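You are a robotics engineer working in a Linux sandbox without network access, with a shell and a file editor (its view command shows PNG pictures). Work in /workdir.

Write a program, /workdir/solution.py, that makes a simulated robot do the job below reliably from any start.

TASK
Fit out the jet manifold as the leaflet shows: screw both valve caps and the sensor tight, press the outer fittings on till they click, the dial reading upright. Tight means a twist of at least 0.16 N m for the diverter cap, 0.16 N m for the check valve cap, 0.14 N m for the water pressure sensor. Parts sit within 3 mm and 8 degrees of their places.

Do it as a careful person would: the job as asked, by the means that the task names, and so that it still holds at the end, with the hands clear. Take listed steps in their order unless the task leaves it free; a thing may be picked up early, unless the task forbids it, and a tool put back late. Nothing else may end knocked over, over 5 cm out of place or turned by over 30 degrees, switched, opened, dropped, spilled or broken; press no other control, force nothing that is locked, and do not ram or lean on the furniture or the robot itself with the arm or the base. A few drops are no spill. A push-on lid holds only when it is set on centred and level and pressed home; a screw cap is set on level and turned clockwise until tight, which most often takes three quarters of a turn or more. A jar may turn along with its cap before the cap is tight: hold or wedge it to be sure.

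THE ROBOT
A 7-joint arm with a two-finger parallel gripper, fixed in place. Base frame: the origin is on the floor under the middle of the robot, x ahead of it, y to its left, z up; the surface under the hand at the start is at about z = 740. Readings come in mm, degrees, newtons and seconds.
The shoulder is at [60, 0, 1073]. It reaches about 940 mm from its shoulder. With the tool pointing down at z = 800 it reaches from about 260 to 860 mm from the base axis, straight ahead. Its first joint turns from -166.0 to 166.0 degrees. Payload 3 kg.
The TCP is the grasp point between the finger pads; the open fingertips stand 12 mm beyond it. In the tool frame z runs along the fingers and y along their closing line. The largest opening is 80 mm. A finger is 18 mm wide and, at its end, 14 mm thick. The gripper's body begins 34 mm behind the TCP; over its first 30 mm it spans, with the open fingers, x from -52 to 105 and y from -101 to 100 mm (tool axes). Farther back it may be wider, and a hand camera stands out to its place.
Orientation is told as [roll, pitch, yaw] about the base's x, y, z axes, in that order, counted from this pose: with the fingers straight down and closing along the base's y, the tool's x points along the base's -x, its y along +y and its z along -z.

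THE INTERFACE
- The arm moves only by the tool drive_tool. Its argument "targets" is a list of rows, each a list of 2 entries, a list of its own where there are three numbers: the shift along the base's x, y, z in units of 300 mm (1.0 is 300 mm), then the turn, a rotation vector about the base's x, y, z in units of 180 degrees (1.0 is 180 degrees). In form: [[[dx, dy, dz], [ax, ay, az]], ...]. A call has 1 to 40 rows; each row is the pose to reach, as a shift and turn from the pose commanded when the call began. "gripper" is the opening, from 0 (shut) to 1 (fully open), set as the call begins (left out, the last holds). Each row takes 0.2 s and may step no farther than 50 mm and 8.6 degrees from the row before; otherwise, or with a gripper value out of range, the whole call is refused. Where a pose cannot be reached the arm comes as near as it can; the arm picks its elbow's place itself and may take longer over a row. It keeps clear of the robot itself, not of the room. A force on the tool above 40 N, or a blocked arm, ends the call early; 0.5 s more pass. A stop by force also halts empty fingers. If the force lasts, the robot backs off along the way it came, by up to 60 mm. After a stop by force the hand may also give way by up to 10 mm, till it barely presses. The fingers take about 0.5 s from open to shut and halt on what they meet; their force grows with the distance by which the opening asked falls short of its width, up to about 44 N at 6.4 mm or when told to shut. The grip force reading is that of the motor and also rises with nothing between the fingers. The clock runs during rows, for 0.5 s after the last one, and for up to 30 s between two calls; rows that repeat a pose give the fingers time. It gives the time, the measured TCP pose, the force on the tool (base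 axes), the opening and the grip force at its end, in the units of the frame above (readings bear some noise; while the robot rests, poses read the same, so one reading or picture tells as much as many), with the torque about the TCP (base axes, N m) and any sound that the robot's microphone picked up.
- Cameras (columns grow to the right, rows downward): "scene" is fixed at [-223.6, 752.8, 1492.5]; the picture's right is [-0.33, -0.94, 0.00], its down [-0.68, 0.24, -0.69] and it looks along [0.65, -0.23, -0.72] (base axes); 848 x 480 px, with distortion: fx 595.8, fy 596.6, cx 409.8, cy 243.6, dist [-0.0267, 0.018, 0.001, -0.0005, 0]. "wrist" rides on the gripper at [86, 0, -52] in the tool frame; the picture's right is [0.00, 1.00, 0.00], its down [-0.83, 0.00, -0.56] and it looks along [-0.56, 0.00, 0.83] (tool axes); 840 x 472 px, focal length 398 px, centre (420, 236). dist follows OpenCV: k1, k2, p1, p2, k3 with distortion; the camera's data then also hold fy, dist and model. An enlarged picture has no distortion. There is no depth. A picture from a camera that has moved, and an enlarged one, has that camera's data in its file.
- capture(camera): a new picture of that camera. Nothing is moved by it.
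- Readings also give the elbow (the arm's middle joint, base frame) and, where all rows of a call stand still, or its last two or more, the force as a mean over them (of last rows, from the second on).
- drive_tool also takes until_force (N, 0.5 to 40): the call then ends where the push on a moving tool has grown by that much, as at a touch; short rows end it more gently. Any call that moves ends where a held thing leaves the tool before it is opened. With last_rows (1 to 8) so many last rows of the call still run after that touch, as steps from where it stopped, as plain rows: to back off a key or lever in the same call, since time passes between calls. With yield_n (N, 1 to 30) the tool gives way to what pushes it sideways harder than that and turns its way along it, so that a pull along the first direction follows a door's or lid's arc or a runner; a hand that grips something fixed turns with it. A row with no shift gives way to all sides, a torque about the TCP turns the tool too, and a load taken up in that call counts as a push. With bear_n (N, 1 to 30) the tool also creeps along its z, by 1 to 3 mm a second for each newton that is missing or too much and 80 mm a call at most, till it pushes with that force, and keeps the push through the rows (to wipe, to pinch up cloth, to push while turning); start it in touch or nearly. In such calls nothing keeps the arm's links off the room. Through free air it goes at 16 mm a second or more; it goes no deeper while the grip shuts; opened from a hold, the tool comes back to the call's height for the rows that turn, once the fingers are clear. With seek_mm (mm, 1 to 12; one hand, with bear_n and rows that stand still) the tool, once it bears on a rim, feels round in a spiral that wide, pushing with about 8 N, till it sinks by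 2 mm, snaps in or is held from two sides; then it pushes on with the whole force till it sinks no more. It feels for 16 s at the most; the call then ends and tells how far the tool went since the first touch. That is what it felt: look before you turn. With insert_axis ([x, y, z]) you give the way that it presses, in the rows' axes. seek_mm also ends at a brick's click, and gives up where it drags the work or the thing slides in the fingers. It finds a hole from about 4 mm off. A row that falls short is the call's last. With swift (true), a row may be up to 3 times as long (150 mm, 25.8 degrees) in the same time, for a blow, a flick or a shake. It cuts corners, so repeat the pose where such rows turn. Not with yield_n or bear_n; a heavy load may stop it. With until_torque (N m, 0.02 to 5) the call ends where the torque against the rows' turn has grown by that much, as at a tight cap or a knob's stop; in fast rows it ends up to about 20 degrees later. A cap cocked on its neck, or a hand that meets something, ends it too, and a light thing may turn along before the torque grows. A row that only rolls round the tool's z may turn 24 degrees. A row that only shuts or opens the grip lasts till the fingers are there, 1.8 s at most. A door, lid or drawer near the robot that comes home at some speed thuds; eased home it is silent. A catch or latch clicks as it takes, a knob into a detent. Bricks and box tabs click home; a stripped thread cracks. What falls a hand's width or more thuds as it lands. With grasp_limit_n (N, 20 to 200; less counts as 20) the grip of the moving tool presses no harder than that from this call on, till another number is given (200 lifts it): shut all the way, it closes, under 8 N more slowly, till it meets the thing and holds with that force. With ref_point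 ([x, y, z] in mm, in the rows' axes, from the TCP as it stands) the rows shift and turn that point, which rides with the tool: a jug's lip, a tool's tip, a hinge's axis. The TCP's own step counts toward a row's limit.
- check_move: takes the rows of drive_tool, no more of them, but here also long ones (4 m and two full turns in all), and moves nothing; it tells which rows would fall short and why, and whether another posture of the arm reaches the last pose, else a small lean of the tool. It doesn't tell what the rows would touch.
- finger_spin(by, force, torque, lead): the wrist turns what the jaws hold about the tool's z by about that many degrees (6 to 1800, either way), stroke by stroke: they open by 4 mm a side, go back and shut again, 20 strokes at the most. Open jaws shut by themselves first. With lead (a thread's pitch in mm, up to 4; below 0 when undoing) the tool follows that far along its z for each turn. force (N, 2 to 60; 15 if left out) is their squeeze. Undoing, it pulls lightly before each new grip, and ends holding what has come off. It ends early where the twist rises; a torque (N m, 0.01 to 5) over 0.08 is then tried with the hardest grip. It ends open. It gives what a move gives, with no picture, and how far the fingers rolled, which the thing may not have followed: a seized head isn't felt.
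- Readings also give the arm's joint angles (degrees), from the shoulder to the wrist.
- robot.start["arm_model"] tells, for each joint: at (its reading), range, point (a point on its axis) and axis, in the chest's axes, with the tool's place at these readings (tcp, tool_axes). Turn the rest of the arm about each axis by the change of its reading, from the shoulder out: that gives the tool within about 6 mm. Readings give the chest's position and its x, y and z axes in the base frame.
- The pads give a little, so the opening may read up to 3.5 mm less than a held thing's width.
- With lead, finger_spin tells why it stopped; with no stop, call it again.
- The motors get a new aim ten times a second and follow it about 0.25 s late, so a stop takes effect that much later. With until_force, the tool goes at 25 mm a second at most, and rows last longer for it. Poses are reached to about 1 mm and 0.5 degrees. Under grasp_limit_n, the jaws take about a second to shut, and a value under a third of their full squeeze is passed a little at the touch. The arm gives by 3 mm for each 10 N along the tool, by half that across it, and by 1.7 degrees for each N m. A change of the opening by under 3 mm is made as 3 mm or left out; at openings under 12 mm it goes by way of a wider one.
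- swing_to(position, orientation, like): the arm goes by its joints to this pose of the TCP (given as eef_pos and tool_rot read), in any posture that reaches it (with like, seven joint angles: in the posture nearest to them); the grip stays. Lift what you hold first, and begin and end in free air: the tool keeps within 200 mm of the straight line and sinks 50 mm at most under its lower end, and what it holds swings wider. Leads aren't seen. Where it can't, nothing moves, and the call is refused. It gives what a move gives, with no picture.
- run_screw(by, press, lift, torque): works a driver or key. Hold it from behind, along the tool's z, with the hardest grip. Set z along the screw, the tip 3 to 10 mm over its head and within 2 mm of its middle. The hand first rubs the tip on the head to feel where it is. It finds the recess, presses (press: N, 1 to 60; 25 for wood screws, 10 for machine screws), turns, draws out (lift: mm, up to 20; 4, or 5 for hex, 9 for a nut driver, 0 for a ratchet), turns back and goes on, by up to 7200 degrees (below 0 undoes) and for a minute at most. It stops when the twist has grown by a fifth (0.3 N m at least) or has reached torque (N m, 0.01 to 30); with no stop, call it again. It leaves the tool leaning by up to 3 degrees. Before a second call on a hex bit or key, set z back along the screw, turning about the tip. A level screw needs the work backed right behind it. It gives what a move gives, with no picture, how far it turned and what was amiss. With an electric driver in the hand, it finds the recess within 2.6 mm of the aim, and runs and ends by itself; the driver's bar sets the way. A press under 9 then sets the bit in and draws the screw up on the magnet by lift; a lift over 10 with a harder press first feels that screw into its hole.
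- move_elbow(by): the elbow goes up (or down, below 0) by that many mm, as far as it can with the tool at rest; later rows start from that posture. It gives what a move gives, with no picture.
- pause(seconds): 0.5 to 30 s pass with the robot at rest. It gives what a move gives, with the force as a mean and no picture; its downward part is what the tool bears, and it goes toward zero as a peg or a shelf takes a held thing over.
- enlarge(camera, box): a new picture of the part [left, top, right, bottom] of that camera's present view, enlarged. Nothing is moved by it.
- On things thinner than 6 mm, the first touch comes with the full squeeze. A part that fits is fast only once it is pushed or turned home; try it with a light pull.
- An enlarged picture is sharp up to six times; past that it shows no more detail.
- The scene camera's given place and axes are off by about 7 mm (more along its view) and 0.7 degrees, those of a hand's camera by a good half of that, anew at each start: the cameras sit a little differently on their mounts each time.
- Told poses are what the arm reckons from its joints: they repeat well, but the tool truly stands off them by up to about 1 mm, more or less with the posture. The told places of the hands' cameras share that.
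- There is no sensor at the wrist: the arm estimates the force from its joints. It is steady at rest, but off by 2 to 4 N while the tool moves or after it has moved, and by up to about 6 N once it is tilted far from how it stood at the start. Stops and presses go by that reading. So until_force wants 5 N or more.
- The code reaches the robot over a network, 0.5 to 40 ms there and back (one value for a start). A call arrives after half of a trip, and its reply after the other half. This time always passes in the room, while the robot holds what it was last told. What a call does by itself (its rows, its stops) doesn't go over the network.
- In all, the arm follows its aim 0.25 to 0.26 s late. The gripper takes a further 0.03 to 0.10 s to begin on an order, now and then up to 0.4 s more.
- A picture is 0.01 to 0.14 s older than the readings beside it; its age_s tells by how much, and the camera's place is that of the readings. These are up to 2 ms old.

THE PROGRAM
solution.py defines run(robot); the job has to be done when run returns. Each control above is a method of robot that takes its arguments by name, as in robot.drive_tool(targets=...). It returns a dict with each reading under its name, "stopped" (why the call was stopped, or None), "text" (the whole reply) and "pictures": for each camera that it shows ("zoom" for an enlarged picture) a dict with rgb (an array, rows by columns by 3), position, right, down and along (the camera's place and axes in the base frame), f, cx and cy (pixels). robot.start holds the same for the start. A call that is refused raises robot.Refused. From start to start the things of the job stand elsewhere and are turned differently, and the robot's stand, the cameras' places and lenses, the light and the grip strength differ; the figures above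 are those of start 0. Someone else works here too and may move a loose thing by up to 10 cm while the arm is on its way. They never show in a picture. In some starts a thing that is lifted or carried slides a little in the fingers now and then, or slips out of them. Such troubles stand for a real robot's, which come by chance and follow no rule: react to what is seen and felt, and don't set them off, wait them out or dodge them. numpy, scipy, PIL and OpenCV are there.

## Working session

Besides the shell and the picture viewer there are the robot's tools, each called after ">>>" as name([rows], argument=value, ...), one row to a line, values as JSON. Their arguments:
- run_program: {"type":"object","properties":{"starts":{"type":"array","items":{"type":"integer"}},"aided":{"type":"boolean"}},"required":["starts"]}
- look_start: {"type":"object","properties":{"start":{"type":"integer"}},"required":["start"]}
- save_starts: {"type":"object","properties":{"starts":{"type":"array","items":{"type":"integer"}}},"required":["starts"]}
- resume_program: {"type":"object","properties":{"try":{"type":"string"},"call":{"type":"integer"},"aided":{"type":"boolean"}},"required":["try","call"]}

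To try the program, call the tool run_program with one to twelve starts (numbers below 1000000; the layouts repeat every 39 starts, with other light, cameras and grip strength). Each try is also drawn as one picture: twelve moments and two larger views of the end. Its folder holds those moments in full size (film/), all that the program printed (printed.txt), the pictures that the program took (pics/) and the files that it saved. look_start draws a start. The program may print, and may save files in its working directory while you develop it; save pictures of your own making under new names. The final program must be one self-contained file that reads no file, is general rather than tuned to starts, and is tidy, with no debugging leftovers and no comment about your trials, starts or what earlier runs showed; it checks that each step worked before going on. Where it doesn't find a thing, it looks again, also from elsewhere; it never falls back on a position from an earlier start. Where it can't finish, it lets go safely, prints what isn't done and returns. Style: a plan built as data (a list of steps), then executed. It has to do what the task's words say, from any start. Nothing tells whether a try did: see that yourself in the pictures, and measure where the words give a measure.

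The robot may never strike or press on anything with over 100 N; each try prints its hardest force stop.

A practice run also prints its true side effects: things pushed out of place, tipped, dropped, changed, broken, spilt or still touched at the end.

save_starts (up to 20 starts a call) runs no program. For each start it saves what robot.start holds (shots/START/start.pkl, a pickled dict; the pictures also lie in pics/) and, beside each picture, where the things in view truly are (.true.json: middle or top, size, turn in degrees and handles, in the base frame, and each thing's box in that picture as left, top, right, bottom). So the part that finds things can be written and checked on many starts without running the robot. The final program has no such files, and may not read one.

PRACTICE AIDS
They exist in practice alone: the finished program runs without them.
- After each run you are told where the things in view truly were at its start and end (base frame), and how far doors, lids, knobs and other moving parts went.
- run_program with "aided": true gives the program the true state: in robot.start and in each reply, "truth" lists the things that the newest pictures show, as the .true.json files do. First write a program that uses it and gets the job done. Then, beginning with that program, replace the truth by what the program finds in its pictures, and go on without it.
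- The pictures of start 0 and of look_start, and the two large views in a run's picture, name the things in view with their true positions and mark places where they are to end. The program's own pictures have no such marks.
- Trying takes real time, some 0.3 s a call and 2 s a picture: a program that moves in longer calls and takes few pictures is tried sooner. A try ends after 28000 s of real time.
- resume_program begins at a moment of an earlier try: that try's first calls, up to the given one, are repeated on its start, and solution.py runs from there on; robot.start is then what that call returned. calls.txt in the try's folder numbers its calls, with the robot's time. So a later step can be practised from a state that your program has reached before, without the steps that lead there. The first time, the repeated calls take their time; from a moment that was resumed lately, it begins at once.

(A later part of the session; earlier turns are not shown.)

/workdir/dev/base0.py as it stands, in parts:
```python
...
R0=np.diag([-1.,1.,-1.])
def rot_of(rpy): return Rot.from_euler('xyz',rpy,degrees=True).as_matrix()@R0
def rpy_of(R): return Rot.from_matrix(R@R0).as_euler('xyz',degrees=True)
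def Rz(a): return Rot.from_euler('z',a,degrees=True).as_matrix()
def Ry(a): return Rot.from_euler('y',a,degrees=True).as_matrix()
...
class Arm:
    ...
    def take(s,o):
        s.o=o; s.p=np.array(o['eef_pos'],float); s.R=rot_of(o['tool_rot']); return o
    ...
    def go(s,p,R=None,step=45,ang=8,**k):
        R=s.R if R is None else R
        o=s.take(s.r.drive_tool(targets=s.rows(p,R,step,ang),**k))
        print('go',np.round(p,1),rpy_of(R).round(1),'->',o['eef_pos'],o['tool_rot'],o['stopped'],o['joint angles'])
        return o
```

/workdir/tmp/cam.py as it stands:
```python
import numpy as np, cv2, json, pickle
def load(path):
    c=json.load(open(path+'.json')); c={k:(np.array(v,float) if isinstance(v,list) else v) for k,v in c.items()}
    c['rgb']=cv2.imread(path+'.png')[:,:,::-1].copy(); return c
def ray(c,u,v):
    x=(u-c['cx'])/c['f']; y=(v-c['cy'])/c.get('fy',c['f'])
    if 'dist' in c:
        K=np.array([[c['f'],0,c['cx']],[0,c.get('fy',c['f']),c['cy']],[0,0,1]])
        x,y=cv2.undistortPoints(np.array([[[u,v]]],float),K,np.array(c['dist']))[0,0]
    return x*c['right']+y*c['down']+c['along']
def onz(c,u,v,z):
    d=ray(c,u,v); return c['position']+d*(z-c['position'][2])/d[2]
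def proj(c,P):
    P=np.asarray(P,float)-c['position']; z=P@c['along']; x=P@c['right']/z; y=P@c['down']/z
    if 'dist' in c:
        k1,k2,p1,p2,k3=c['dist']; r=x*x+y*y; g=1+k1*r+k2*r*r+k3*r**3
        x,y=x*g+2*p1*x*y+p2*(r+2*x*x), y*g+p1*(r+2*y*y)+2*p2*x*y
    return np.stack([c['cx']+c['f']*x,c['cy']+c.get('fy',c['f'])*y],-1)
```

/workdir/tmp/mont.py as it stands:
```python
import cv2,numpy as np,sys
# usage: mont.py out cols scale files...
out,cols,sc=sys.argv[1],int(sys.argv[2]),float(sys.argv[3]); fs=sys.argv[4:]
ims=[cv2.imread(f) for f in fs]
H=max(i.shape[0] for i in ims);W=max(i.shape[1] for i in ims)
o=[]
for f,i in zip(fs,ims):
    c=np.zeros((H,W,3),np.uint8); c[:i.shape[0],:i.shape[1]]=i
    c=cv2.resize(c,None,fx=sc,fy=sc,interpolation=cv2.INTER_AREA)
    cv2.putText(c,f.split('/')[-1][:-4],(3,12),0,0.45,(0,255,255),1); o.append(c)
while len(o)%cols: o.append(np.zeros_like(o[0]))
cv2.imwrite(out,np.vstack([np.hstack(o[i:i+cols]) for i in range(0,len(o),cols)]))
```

View /workdir/tmp/a.png

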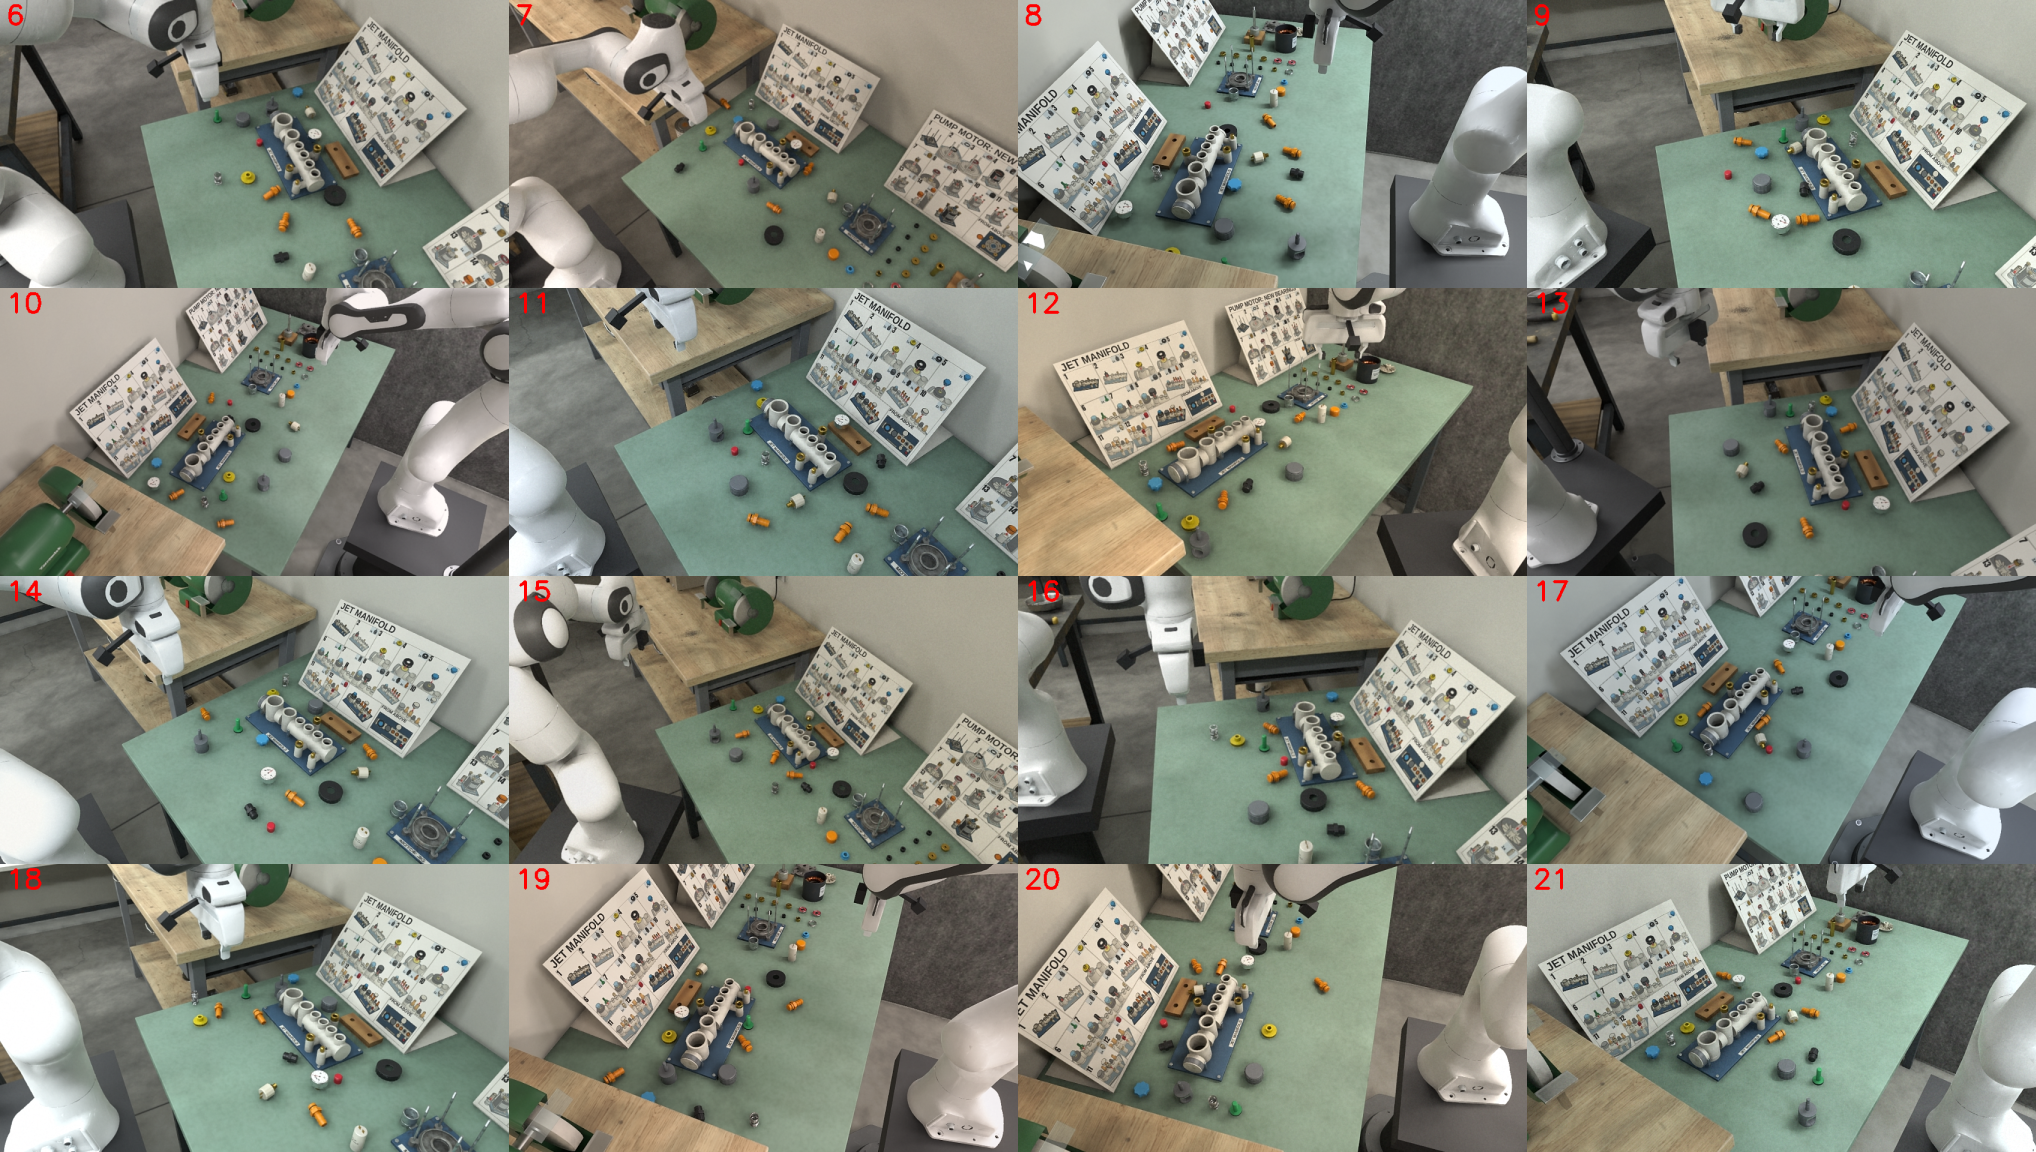

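View /workdir/tmp/b.png

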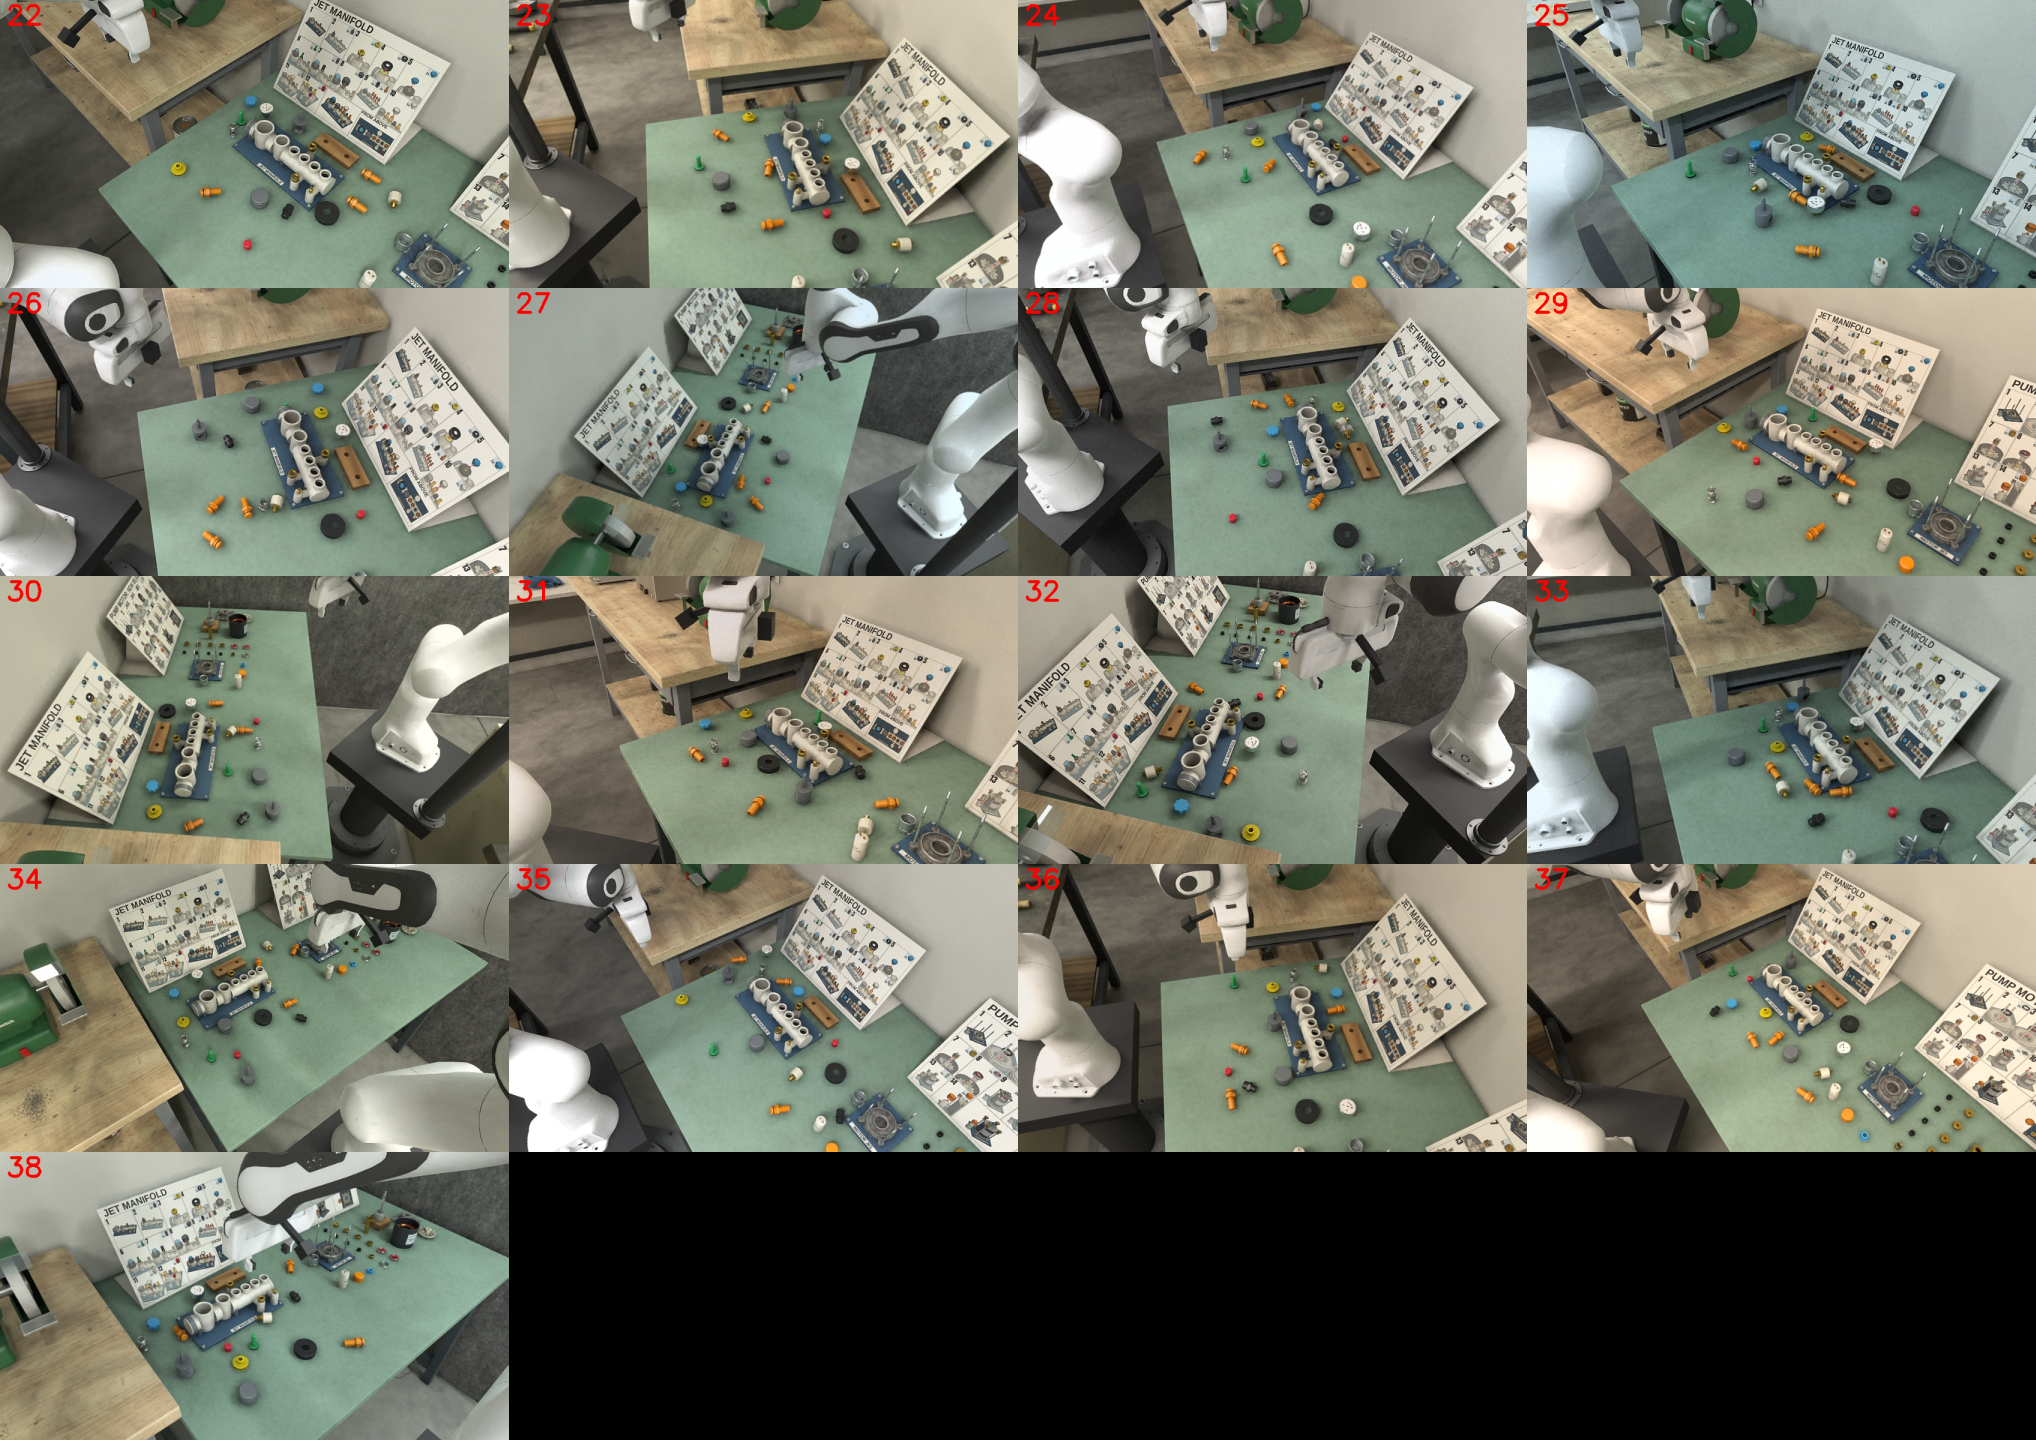

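```bash
cd /workdir; cat >> dev/base0.py <<'E'
def proj(c,P):
    P=np.asarray(P,float)-c['position']; z=P@c['along']; x=P@c['right']/z; y=P@c['down']/z
    if 'dist' in c:
        k1,k2,p1,p2,k3=c['dist']; r=x*x+y*y; g=1+k1*r+k2*r*r+k3*r**3
        x,y=x*g+2*p1*x*y+p2*(r+2*x*x), y*g+p1*(r+2*y*y)+2*p2*x*y
    return np.stack([c['cx']+c['f']*x,c['cy']+c.get('fy',c['f'])*y],-1)
def zoom_at(robot,cam,c,P,w):
    u,v=proj(c,P); H,W=c['rgb'].shape[:2]; h=w*H/W
    u=min(max(u,w/2),W-w/2); v=min(max(v,h/2),H-h/2)
    return robot.enlarge(camera=cam,box=[int(u-w/2),int(v-h/2),int(u+w/2),int(v+h/2)])
E
cat dev/base0.py > solution.py; cat >> solution.py <<'E'
def run(robot):
    a=Arm(robot)
    sc=robot.start['pictures']['scene']
    P=sc['position']+480*(sc['along']+0.12*sc['down'])
    v=P-sc['position']; v/=np.linalg.norm(v); print(P,v)
    yaw=math.degrees(math.atan2(v[1],v[0])); el=math.degrees(math.asin(-v[2]))
    # tool z perpendicular to the view
    B=Rz(yaw)@Ry(el)
    for sp in (-90,0,-180,-45):
        R=B@Rz(sp)@R0
        try:
            a.take(robot.swing_to(position=list(P),orientation=list(rpy_of(R))))
        except robot.Refused as e:
            print('refused',e); continue
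        print(sp,a.o['eef_pos'],a.o['tool_rot'],a.o['joint angles'])
        zoom_at(robot,'scene',sc,P-R[:,2]*80,560)
        zoom_at(robot,'scene',sc,P-R[:,2]*10,160)
    a.go(a.p,gripper=0.25)
    robot.enlarge(camera='wrist',box=[280,314,560,472])
    a.go(a.p,gripper=0.0)
    robot.enlarge(camera='wrist',box=[280,314,560,472])
    a.go(a.p,gripper=1.0)
    robot.enlarge(camera='wrist',box=[130,330,330,472])
    robot.enlarge(camera='wrist',box=[510,330,710,472])
E
```

```text
(no output)
```

>>> run_program(starts=[5])

```text
start 5: the program ran to its end; ended at 14 s after 19 calls; force stops 0; side effects: none; picture: runs/005_start5/film.png
truly, at the start (base frame, mm): diverter gate middle [486.0, 102.0, 778.0], turned 33.0 degrees; stem gland middle [689.0, 182.0, 751.0], turned 118.0 degrees; check valve poppet middle [620.0, 14.0, 763.0], turned 96.0 degrees; coil spring middle [624.0, 127.0, 759.0], turned -35.0 degrees; diverter cap middle [431.0, -158.0, 748.0], turned 19.0 degrees; valve handwheel middle [839.0, 77.0, 752.0], turned -35.0 degrees; check valve cap middle [616.0, -210.0, 755.0], turned -105.0 degrees; hose barb middle [613.0, 76.0, 751.0], turned 76.0 degrees; hose barb middle [526.0, -113.0, 751.0], turned 105.0 degrees; hose barb middle [492.0, -34.0, 751.0], turned -173.0 degrees; blanking stopper middle [675.0, -216.0, 752.0], turned 177.0 degrees; pressure gauge middle [798.0, -313.0, 760.0], turned 173.0 degrees; water pressure sensor middle [769.0, -8.0, 763.0], turned 165.0 degrees; drain cap middle [546.0, -239.0, 750.0], turned -172.0 degrees
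truly, at the end (base frame, mm): diverter gate middle [486.0, 102.0, 778.0], turned 33.0 degrees; check valve poppet middle [620.0, 14.0, 763.0], turned 96.0 degrees; diverter cap middle [431.0, -158.0, 748.0], turned 19.0 degrees; check valve cap middle [616.0, -210.0, 755.0], turned -105.0 degrees; hose barb middle [526.0, -113.0, 751.0], turned 105.0 degrees; hose barb middle [492.0, -34.0, 751.0], turned -173.0 degrees; blanking stopper middle [675.0, -216.0, 752.0], turned 177.0 degrees; pressure gauge middle [798.0, -313.0, 760.0], turned 173.0 degrees; drain cap middle [546.0, -239.0, 750.0], turned -172.0 degrees; small capacitor middle [595.0, -397.0, 772.0], turned -90.0 degrees; capacitor boot middle [585.0, -460.0, 751.0], turned -90.0 degrees; water slinger middle [585.0, -522.0, 745.0], turned -90.0 degrees; wave spring middle [580.0, -589.0, 744.0], turned -90.0 degrees
[ 370.99376 -355.37728 1044.55712] [ 0.39528641  0.67563443 -0.62230762]
-90 [371.2, -355.8, 1045.2] [-38.7, 0.2, -30.5] [-30.8, -11.7, -6.3, 139.6, -48.6, 58.3, 22.4]
0 [371.1, -355.2, 1044.5] [0.0, 38.5, 59.7] [-25.2, -12.0, -11.8, 139.7, -49.7, 58.7, -67.0]
-180 [370.6, -355.8, 1044.3] [0.3, -38.6, -120.6] [-121.5, -66.3, 78.4, 141.4, 36.8, 50.0, 50.9]
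-45 [371.1, -355.9, 1044.2] [-29.5, 26.4, 7.6] [-59.6, -12.6, 21.2, 140.4, -43.4, 54.1, -26.2]
go [ 371.1 -355.9 1044.2] [-29.5  26.4   7.6] -> [371.3, -355.5, 1044.3] [-29.1, 26.0, 7.8] None [-59.5, -12.7, 21.0, 140.4, -42.7, 53.9, -26.6]
go [ 371.3 -355.5 1044.3] [-29.1  26.    7.8] -> [371.3, -355.5, 1044.3] [-29.1, 26.0, 7.8] None [-59.5, -12.7, 21.0, 140.4, -42.7, 53.9, -26.6]
go [ 371.3 -355.5 1044.3] [-29.1  26.    7.8] -> [371.3, -355.5, 1044.3] [-29.1, 26.0, 7.8] None [-59.5, -12.7, 21.0, 140.4, -42.7, 53.9, -26.6]
```

```bash
cd /workdir; ls runs/005_start5/pics/*png | tr '\n' ' '; python3 tmp/mont.py tmp/a.png 2 1 runs/005_start5/pics/00[1-9]_zoom.png;  python3 tmp/mont.py tmp/b.png 2 1 runs/005_start5/pics/01[4-9]_zoom.png
```

```text
runs/005_start5/pics/000_scene.png runs/005_start5/pics/000_wrist.png runs/005_start5/pics/002_zoom.png runs/005_start5/pics/003_zoom.png runs/005_start5/pics/006_zoom.png runs/005_start5/pics/007_zoom.png runs/005_start5/pics/009_zoom.png runs/005_start5/pics/010_zoom.png runs/005_start5/pics/013_zoom.png runs/005_start5/pics/014_zoom.png runs/005_start5/pics/016_zoom.png runs/005_start5/pics/018_zoom.png runs/005_start5/pics/020_zoom.png runs/005_start5/pics/021_zoom.png 
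```

View /workdir/tmp/a.png

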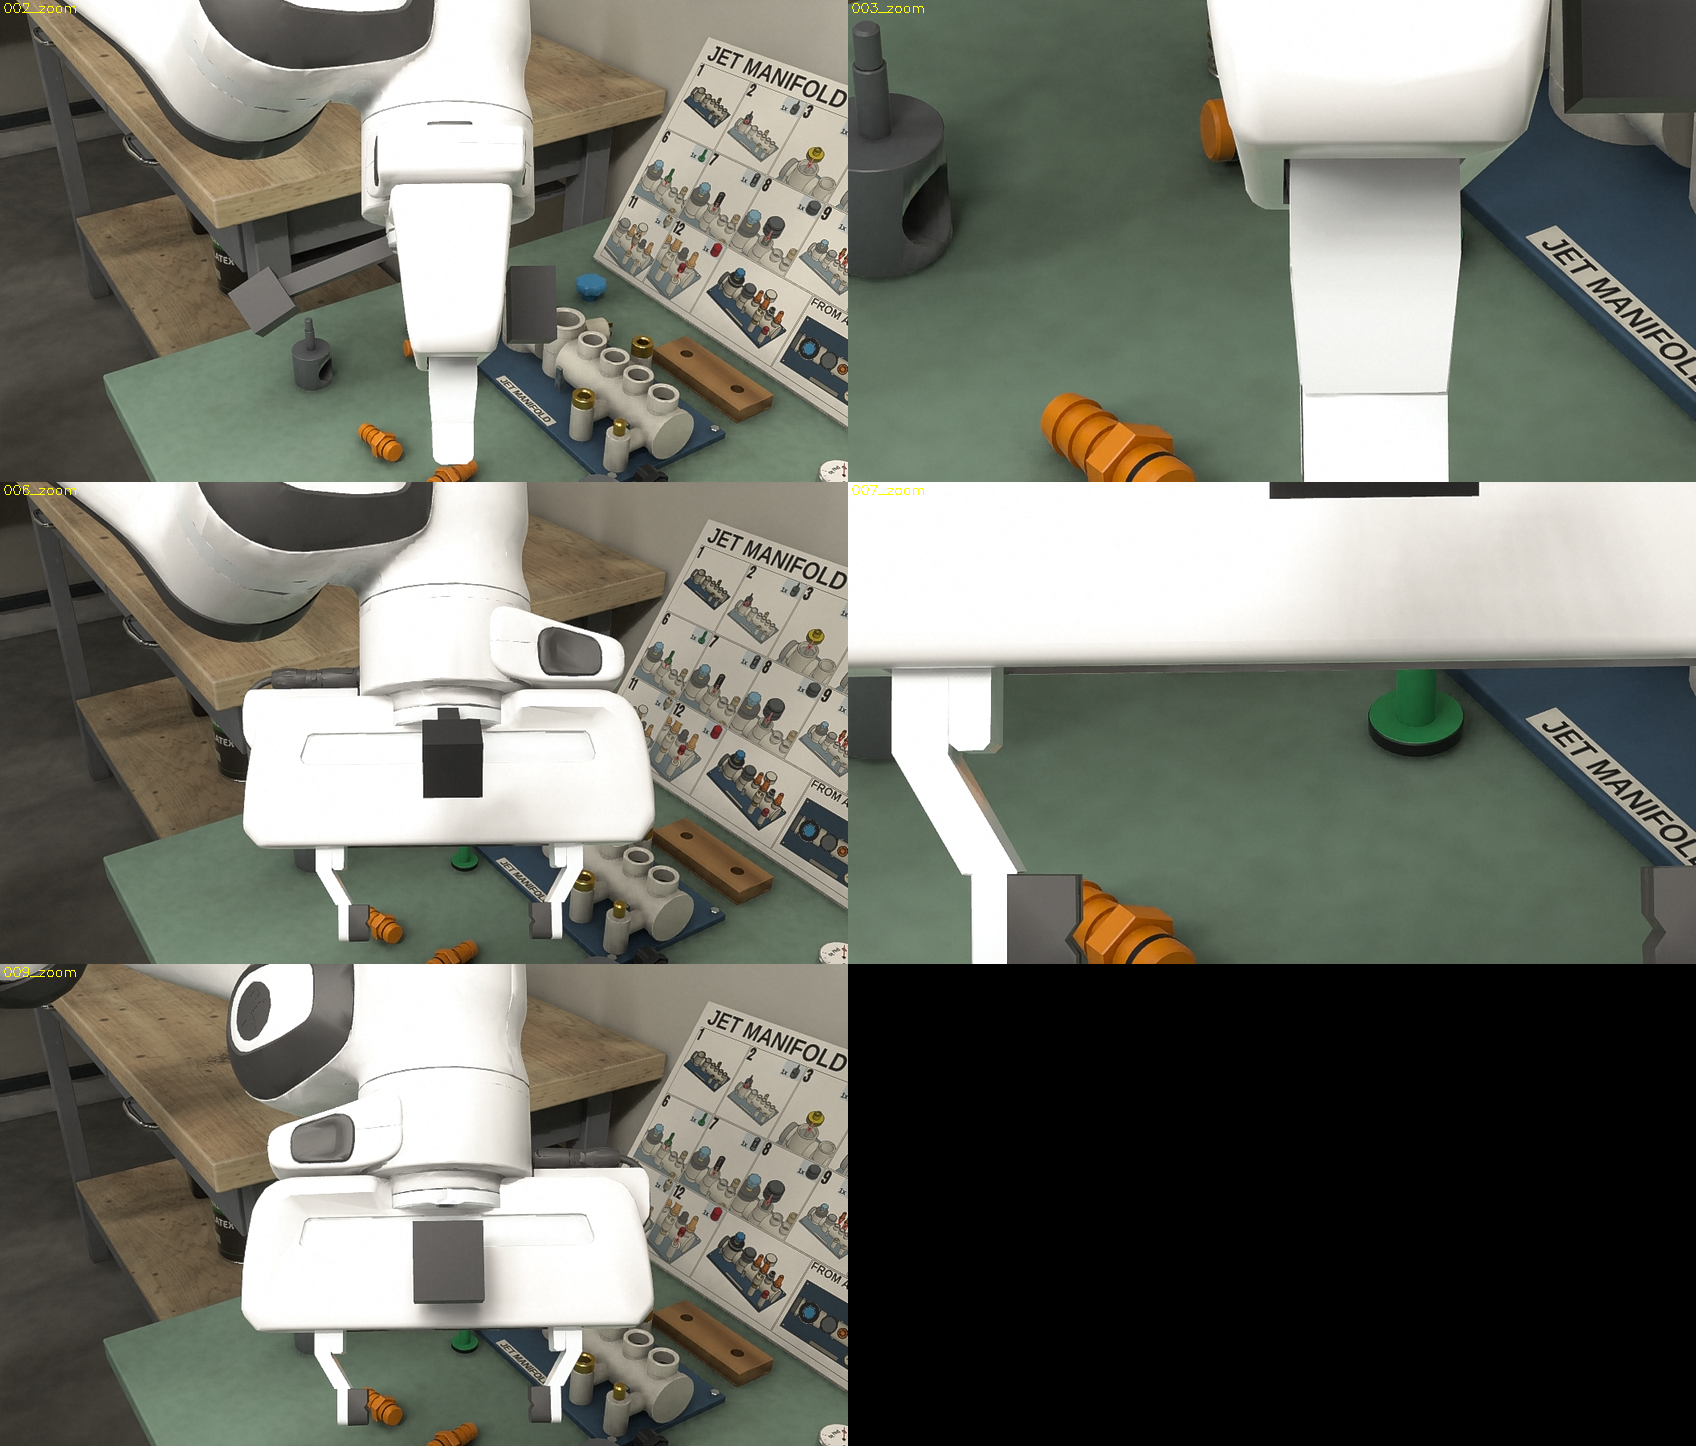

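View /workdir/tmp/b.png

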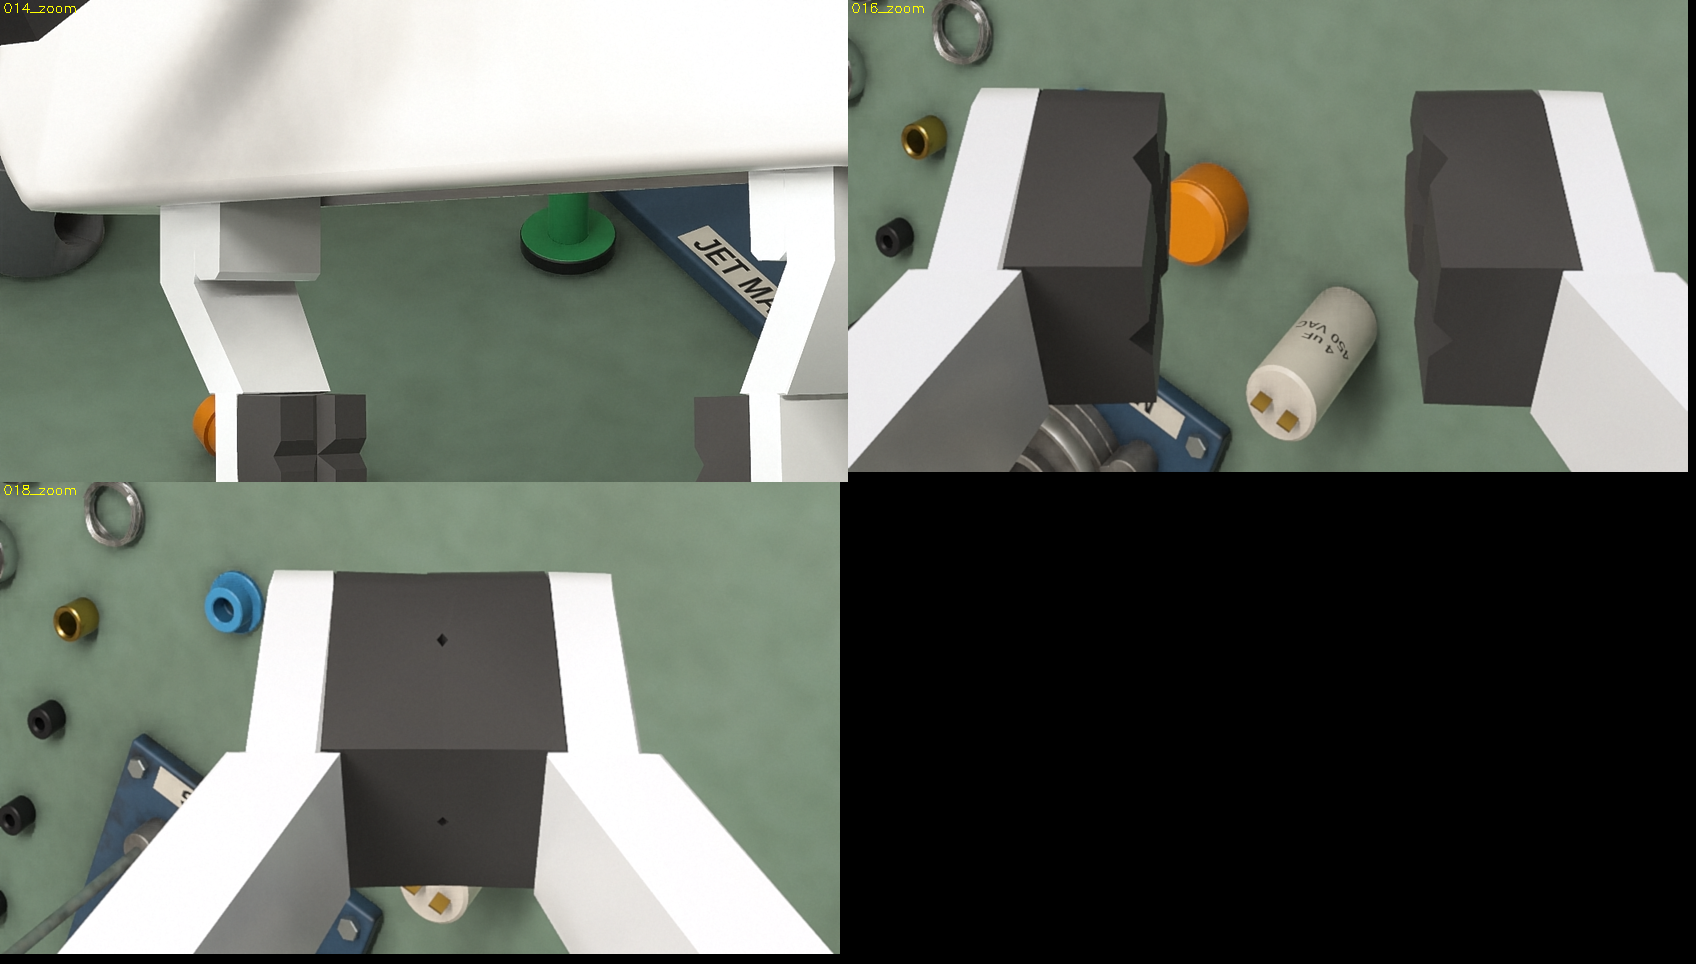

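```bash
cd /workdir; cat > tmp/t.py <<'E'
import sys; sys.path.insert(0,'tmp'); sys.path.insert(0,'dev')
from cam import *
from base0 import rot_of
def intool(c,p,R,u,v,ax,val):
    o=R.T@(c['position']-p); d=R.T@ray(c,u,v); return (o+d*(val-o[ax])/d[ax]).round(1)
c=load('runs/005_start5/pics/002_zoom'); p=np.array([371.2, -355.8, 1045.2]); R=rot_of([-38.7, 0.2, -30.5])
print(R.T@(c['position']-p))
s=np.sign((R.T@(c['position']-p))[1])
for n,u,v,y in [('tipL',433,463,54),('tipR',473,463,54),('padtopL',432,422,54),('baseL',430,358,66),('baseR',477,358,66),('bodyBL',424,352,100),('bodyBR',492,352,100),('body mid L',403,280,100),('body mid R',508,280,100),('bodyTL',390,185,100),('bodyTR',511,185,100),('box bl',507,343,17),('box br',556,343,17),('box tr',556,266,17),('cam l',229,293,15),('cam b',258,336,15),('cam r',297,308,15),('cam t',268,265,15),('link7L',362,200,0),('link7R',534,200,0),('link7 top',362,110,0),('stalk',385,250,0)]:
    print(n,intool(c,p,R,u,v,1,s*y))
c=load('runs/005_start5/pics/006_zoom'); p=np.array([371.1, -355.2, 1044.5]); R=rot_of([0.0, 38.5, 59.7])
print(R.T@(c['position']-p))
for n,u,v,x in [('tip out',339,941,9),('tip in',369,941,9),('padtop',369,905,9),('knee',316,868,10),('base out',316,848,10),('base in',344,848,10),('tipR in',529,939,9),('tipR out',559,939,9),('bodyBL',256,847,18),('bodyBL2',244,830,18),('bodyBR',642,845,18),('bodyR',655,800,18),('bodyTR',640,700,25),('bodyTL',244,695,25),('cable',260,675,0),('camL',423,797,100),('camR',482,797,100),('pilot',625,660,50),('pilot top',492,610,40),('l7L',360,650,0)]:
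    print(n,intool(c,p,R,u,v-482,0,x))
c=load('runs/005_start5/pics/009_zoom'); p=np.array([370.6, -355.8, 1044.3]); R=rot_of([0.3, -38.6, -120.6])
for n,u,v,x in [('boxBL',414,1303,-52),('boxTR',484,1221,-52),('pilot',268,1160,-50),('tip',338,1424,-9),('tipR',561,1422,-9)]:
    print(n,intool(c,p,R,u,v-964,0,x))
E
python3 tmp/t.py
cat dev/base0.py > solution.py; cat >> solution.py <<'E'
def look(a,P,yaw,el,dist):
    # camera looks at P, heading yaw, at elevation el (56 = tool vertical)
    R=Rz(yaw)@Ry(el-56)@R0
    al=R@np.array([-0.562,0,0.827])
    p=np.array(P,float)-al*dist-R@np.array([86,0,-52.])
    a.go(p,R); a.go(p,R)
    return a.r.capture(camera='wrist')['pictures']['wrist']
def run(robot):
    a=Arm(robot)
    a.go([600,-100,1000],R0)
    c=look(a,[950,-110,850],4,25,300)
    import pickle
    for (u,v) in [(u,v) for v in (120,200,280,360) for u in (210,350,490,630)]:
        robot.enlarge(camera='wrist',box=[u-84,v-47,u+84,v+47])
E
```

```text
[ 3.18542393e-01 -4.82822361e+02  2.15319458e+00]
tipL [ -3.4 -54.   27.9]
tipR [-21.  -54.   27.8]
padtopL [ -2.8 -54.   10. ]
baseL [ -1.8 -66.  -17.7]
baseR [-22.2 -66.  -17.8]
bodyBL [   0.8 -100.   -18.4]
bodyBR [ -26.3 -100.   -18.5]
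body mid L [   9.4 -100.   -47.3]
body mid R [ -32.9 -100.   -47.5]
bodyTL [  14.9 -100.   -86.3]
bodyTR [ -34.3 -100.   -86.5]
box bl [-39.4 -17.  -27.4]
box br [-63.2 -17.  -27.5]
box tr [-63.6 -17.  -65.3]
cam l [ 96.7 -15.  -51.5]
cam b [ 81.9 -15.  -30.4]
cam r [ 63.2 -15.  -44.2]
cam t [ 77.9 -15.  -65.4]
link7L [  33.     0.  -101.5]
link7R [ -55.1    0.  -101.9]
link7 top [  33.6    0.  -149. ]
stalk [ 21.    0.  -75.6]
[4.83628374e+02 2.01601813e-01 2.11781264e-01]
tip out [ 9.  41.8 28.4]
tip in [ 9.  27.2 28.5]
padtop [ 9.  27.3 11.1]
knee [10.  53.4 -6.9]
base out [ 10.   53.5 -16.7]
base in [ 10.   39.8 -16.7]
tipR in [  9.  -50.8  27.5]
tipR out [  9.  -65.4  27.5]
bodyBL [ 18.   81.7 -16.9]
bodyBL2 [ 18.   87.7 -25.1]
bodyBR [  18.  -105.1  -17.8]
bodyR [  18.  -112.   -39.7]
bodyTR [  25.  -104.5  -87.8]
bodyTL [ 25.   87.8 -90.3]
cable [   0.    84.6 -105.6]
camL [100.    0.8 -33.9]
camR [100.  -22.9 -33.9]
pilot [  50.   -92.4 -101.7]
pilot top [  40.   -31.9 -128.3]
l7L [  -0.    33.3 -118.8]
boxBL [-52.   -4.5 -27.8]
boxTR [-52.   27.3 -65. ]
pilot [-50.  -71.6 -94. ]
tip [ -9.  -42.2  28.2]
tipR [-9.  66.4 27.5]
```

>>> run_program(starts=[5])

```text
start 5: the program ran to its end; ended at 6 s after 20 calls; force stops 0; side effects: none; picture: runs/006_start5/film.png
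truly, at the start (base frame, mm): diverter gate middle [486.0, 102.0, 778.0], turned 33.0 degrees; stem gland middle [689.0, 182.0, 751.0], turned 118.0 degrees; check valve poppet middle [620.0, 14.0, 763.0], turned 96.0 degrees; coil spring middle [624.0, 127.0, 759.0], turned -35.0 degrees; diverter cap middle [431.0, -158.0, 748.0], turned 19.0 degrees; valve handwheel middle [839.0, 77.0, 752.0], turned -35.0 degrees; check valve cap middle [616.0, -210.0, 755.0], turned -105.0 degrees; hose barb middle [613.0, 76.0, 751.0], turned 76.0 degrees; hose barb middle [526.0, -113.0, 751.0], turned 105.0 degrees; hose barb middle [492.0, -34.0, 751.0], turned -173.0 degrees; blanking stopper middle [675.0, -216.0, 752.0], turned 177.0 degrees; pressure gauge middle [798.0, -313.0, 760.0], turned 173.0 degrees; water pressure sensor middle [769.0, -8.0, 763.0], turned 165.0 degrees; drain cap middle [546.0, -239.0, 750.0], turned -172.0 degrees
truly, at the end (base frame, mm): diverter gate middle [486.0, 102.0, 778.0], turned 33.0 degrees; stem gland middle [689.0, 182.0, 751.0], turned 118.0 degrees; check valve poppet middle [620.0, 14.0, 763.0], turned 96.0 degrees; coil spring middle [624.0, 127.0, 759.0], turned -35.0 degrees; diverter cap middle [431.0, -158.0, 748.0], turned 19.0 degrees; valve handwheel middle [839.0, 77.0, 752.0], turned -35.0 degrees; check valve cap middle [616.0, -210.0, 755.0], turned -105.0 degrees; hose barb middle [613.0, 76.0, 751.0], turned 76.0 degrees; hose barb middle [526.0, -113.0, 751.0], turned 105.0 degrees; hose barb middle [492.0, -34.0, 751.0], turned -173.0 degrees; blanking stopper middle [675.0, -216.0, 752.0], turned 177.0 degrees; pressure gauge middle [798.0, -313.0, 760.0], turned 173.0 degrees; water pressure sensor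 middle [769.0, -8.0, 763.0], turned 165.0 degrees; drain cap middle [546.0, -239.0, 750.0], turned -172.0 degrees; gauge stand middle [837.0, -122.0, 748.0], turned -90.0 degrees; manifold leaflet middle [994.0, -65.0, 873.0], turned -90.0 degrees
go [ 600 -100 1000] [0. 0. 0.] -> [599.8, -99.0, 1001.4] [0.0, 0.0, 0.0] None [7.0, 4.9, -17.6, 123.6, 1.9, 51.7, -11.7]
go [ 778.6 -122.   975.5] [  0. -31.   4.] -> [778.5, -122.6, 975.1] [0.2, -30.7, 3.9] None [-3.9, 27.1, -5.5, 105.8, 27.9, 19.1, -36.3]
go [ 778.6 -122.   975.5] [  0. -31.   4.] -> [778.4, -122.8, 974.5] [-0.2, -31.3, 4.1] None [-4.1, 27.1, -5.1, 106.2, 28.2, 18.0, -36.8]
```

```bash
cd /workdir; python3 -c "
import cv2,numpy as np,glob
fs=sorted(glob.glob('runs/006_start5/pics/*zoom.png'))
ims=[cv2.imread(f) for f in fs]
# stitch: 5x zoom, steps 140x80
C=np.zeros((80*5*3+472,140*5*3+840,3),np.uint8)
for k,im in enumerate(ims):
    r,c=divmod(k,4); C[r*400:r*400+im.shape[0],c*700:c*700+im.shape[1]]=im
C=C[::-1,::-1]; cv2.imwrite('tmp/leaf.png',C); print(C.shape)
cv2.imwrite('tmp/a.png',C[:900,:1700]); cv2.imwrite('tmp/b.png',C[750:,1200:]);
"
```

```text
(1672, 2940, 3)
```

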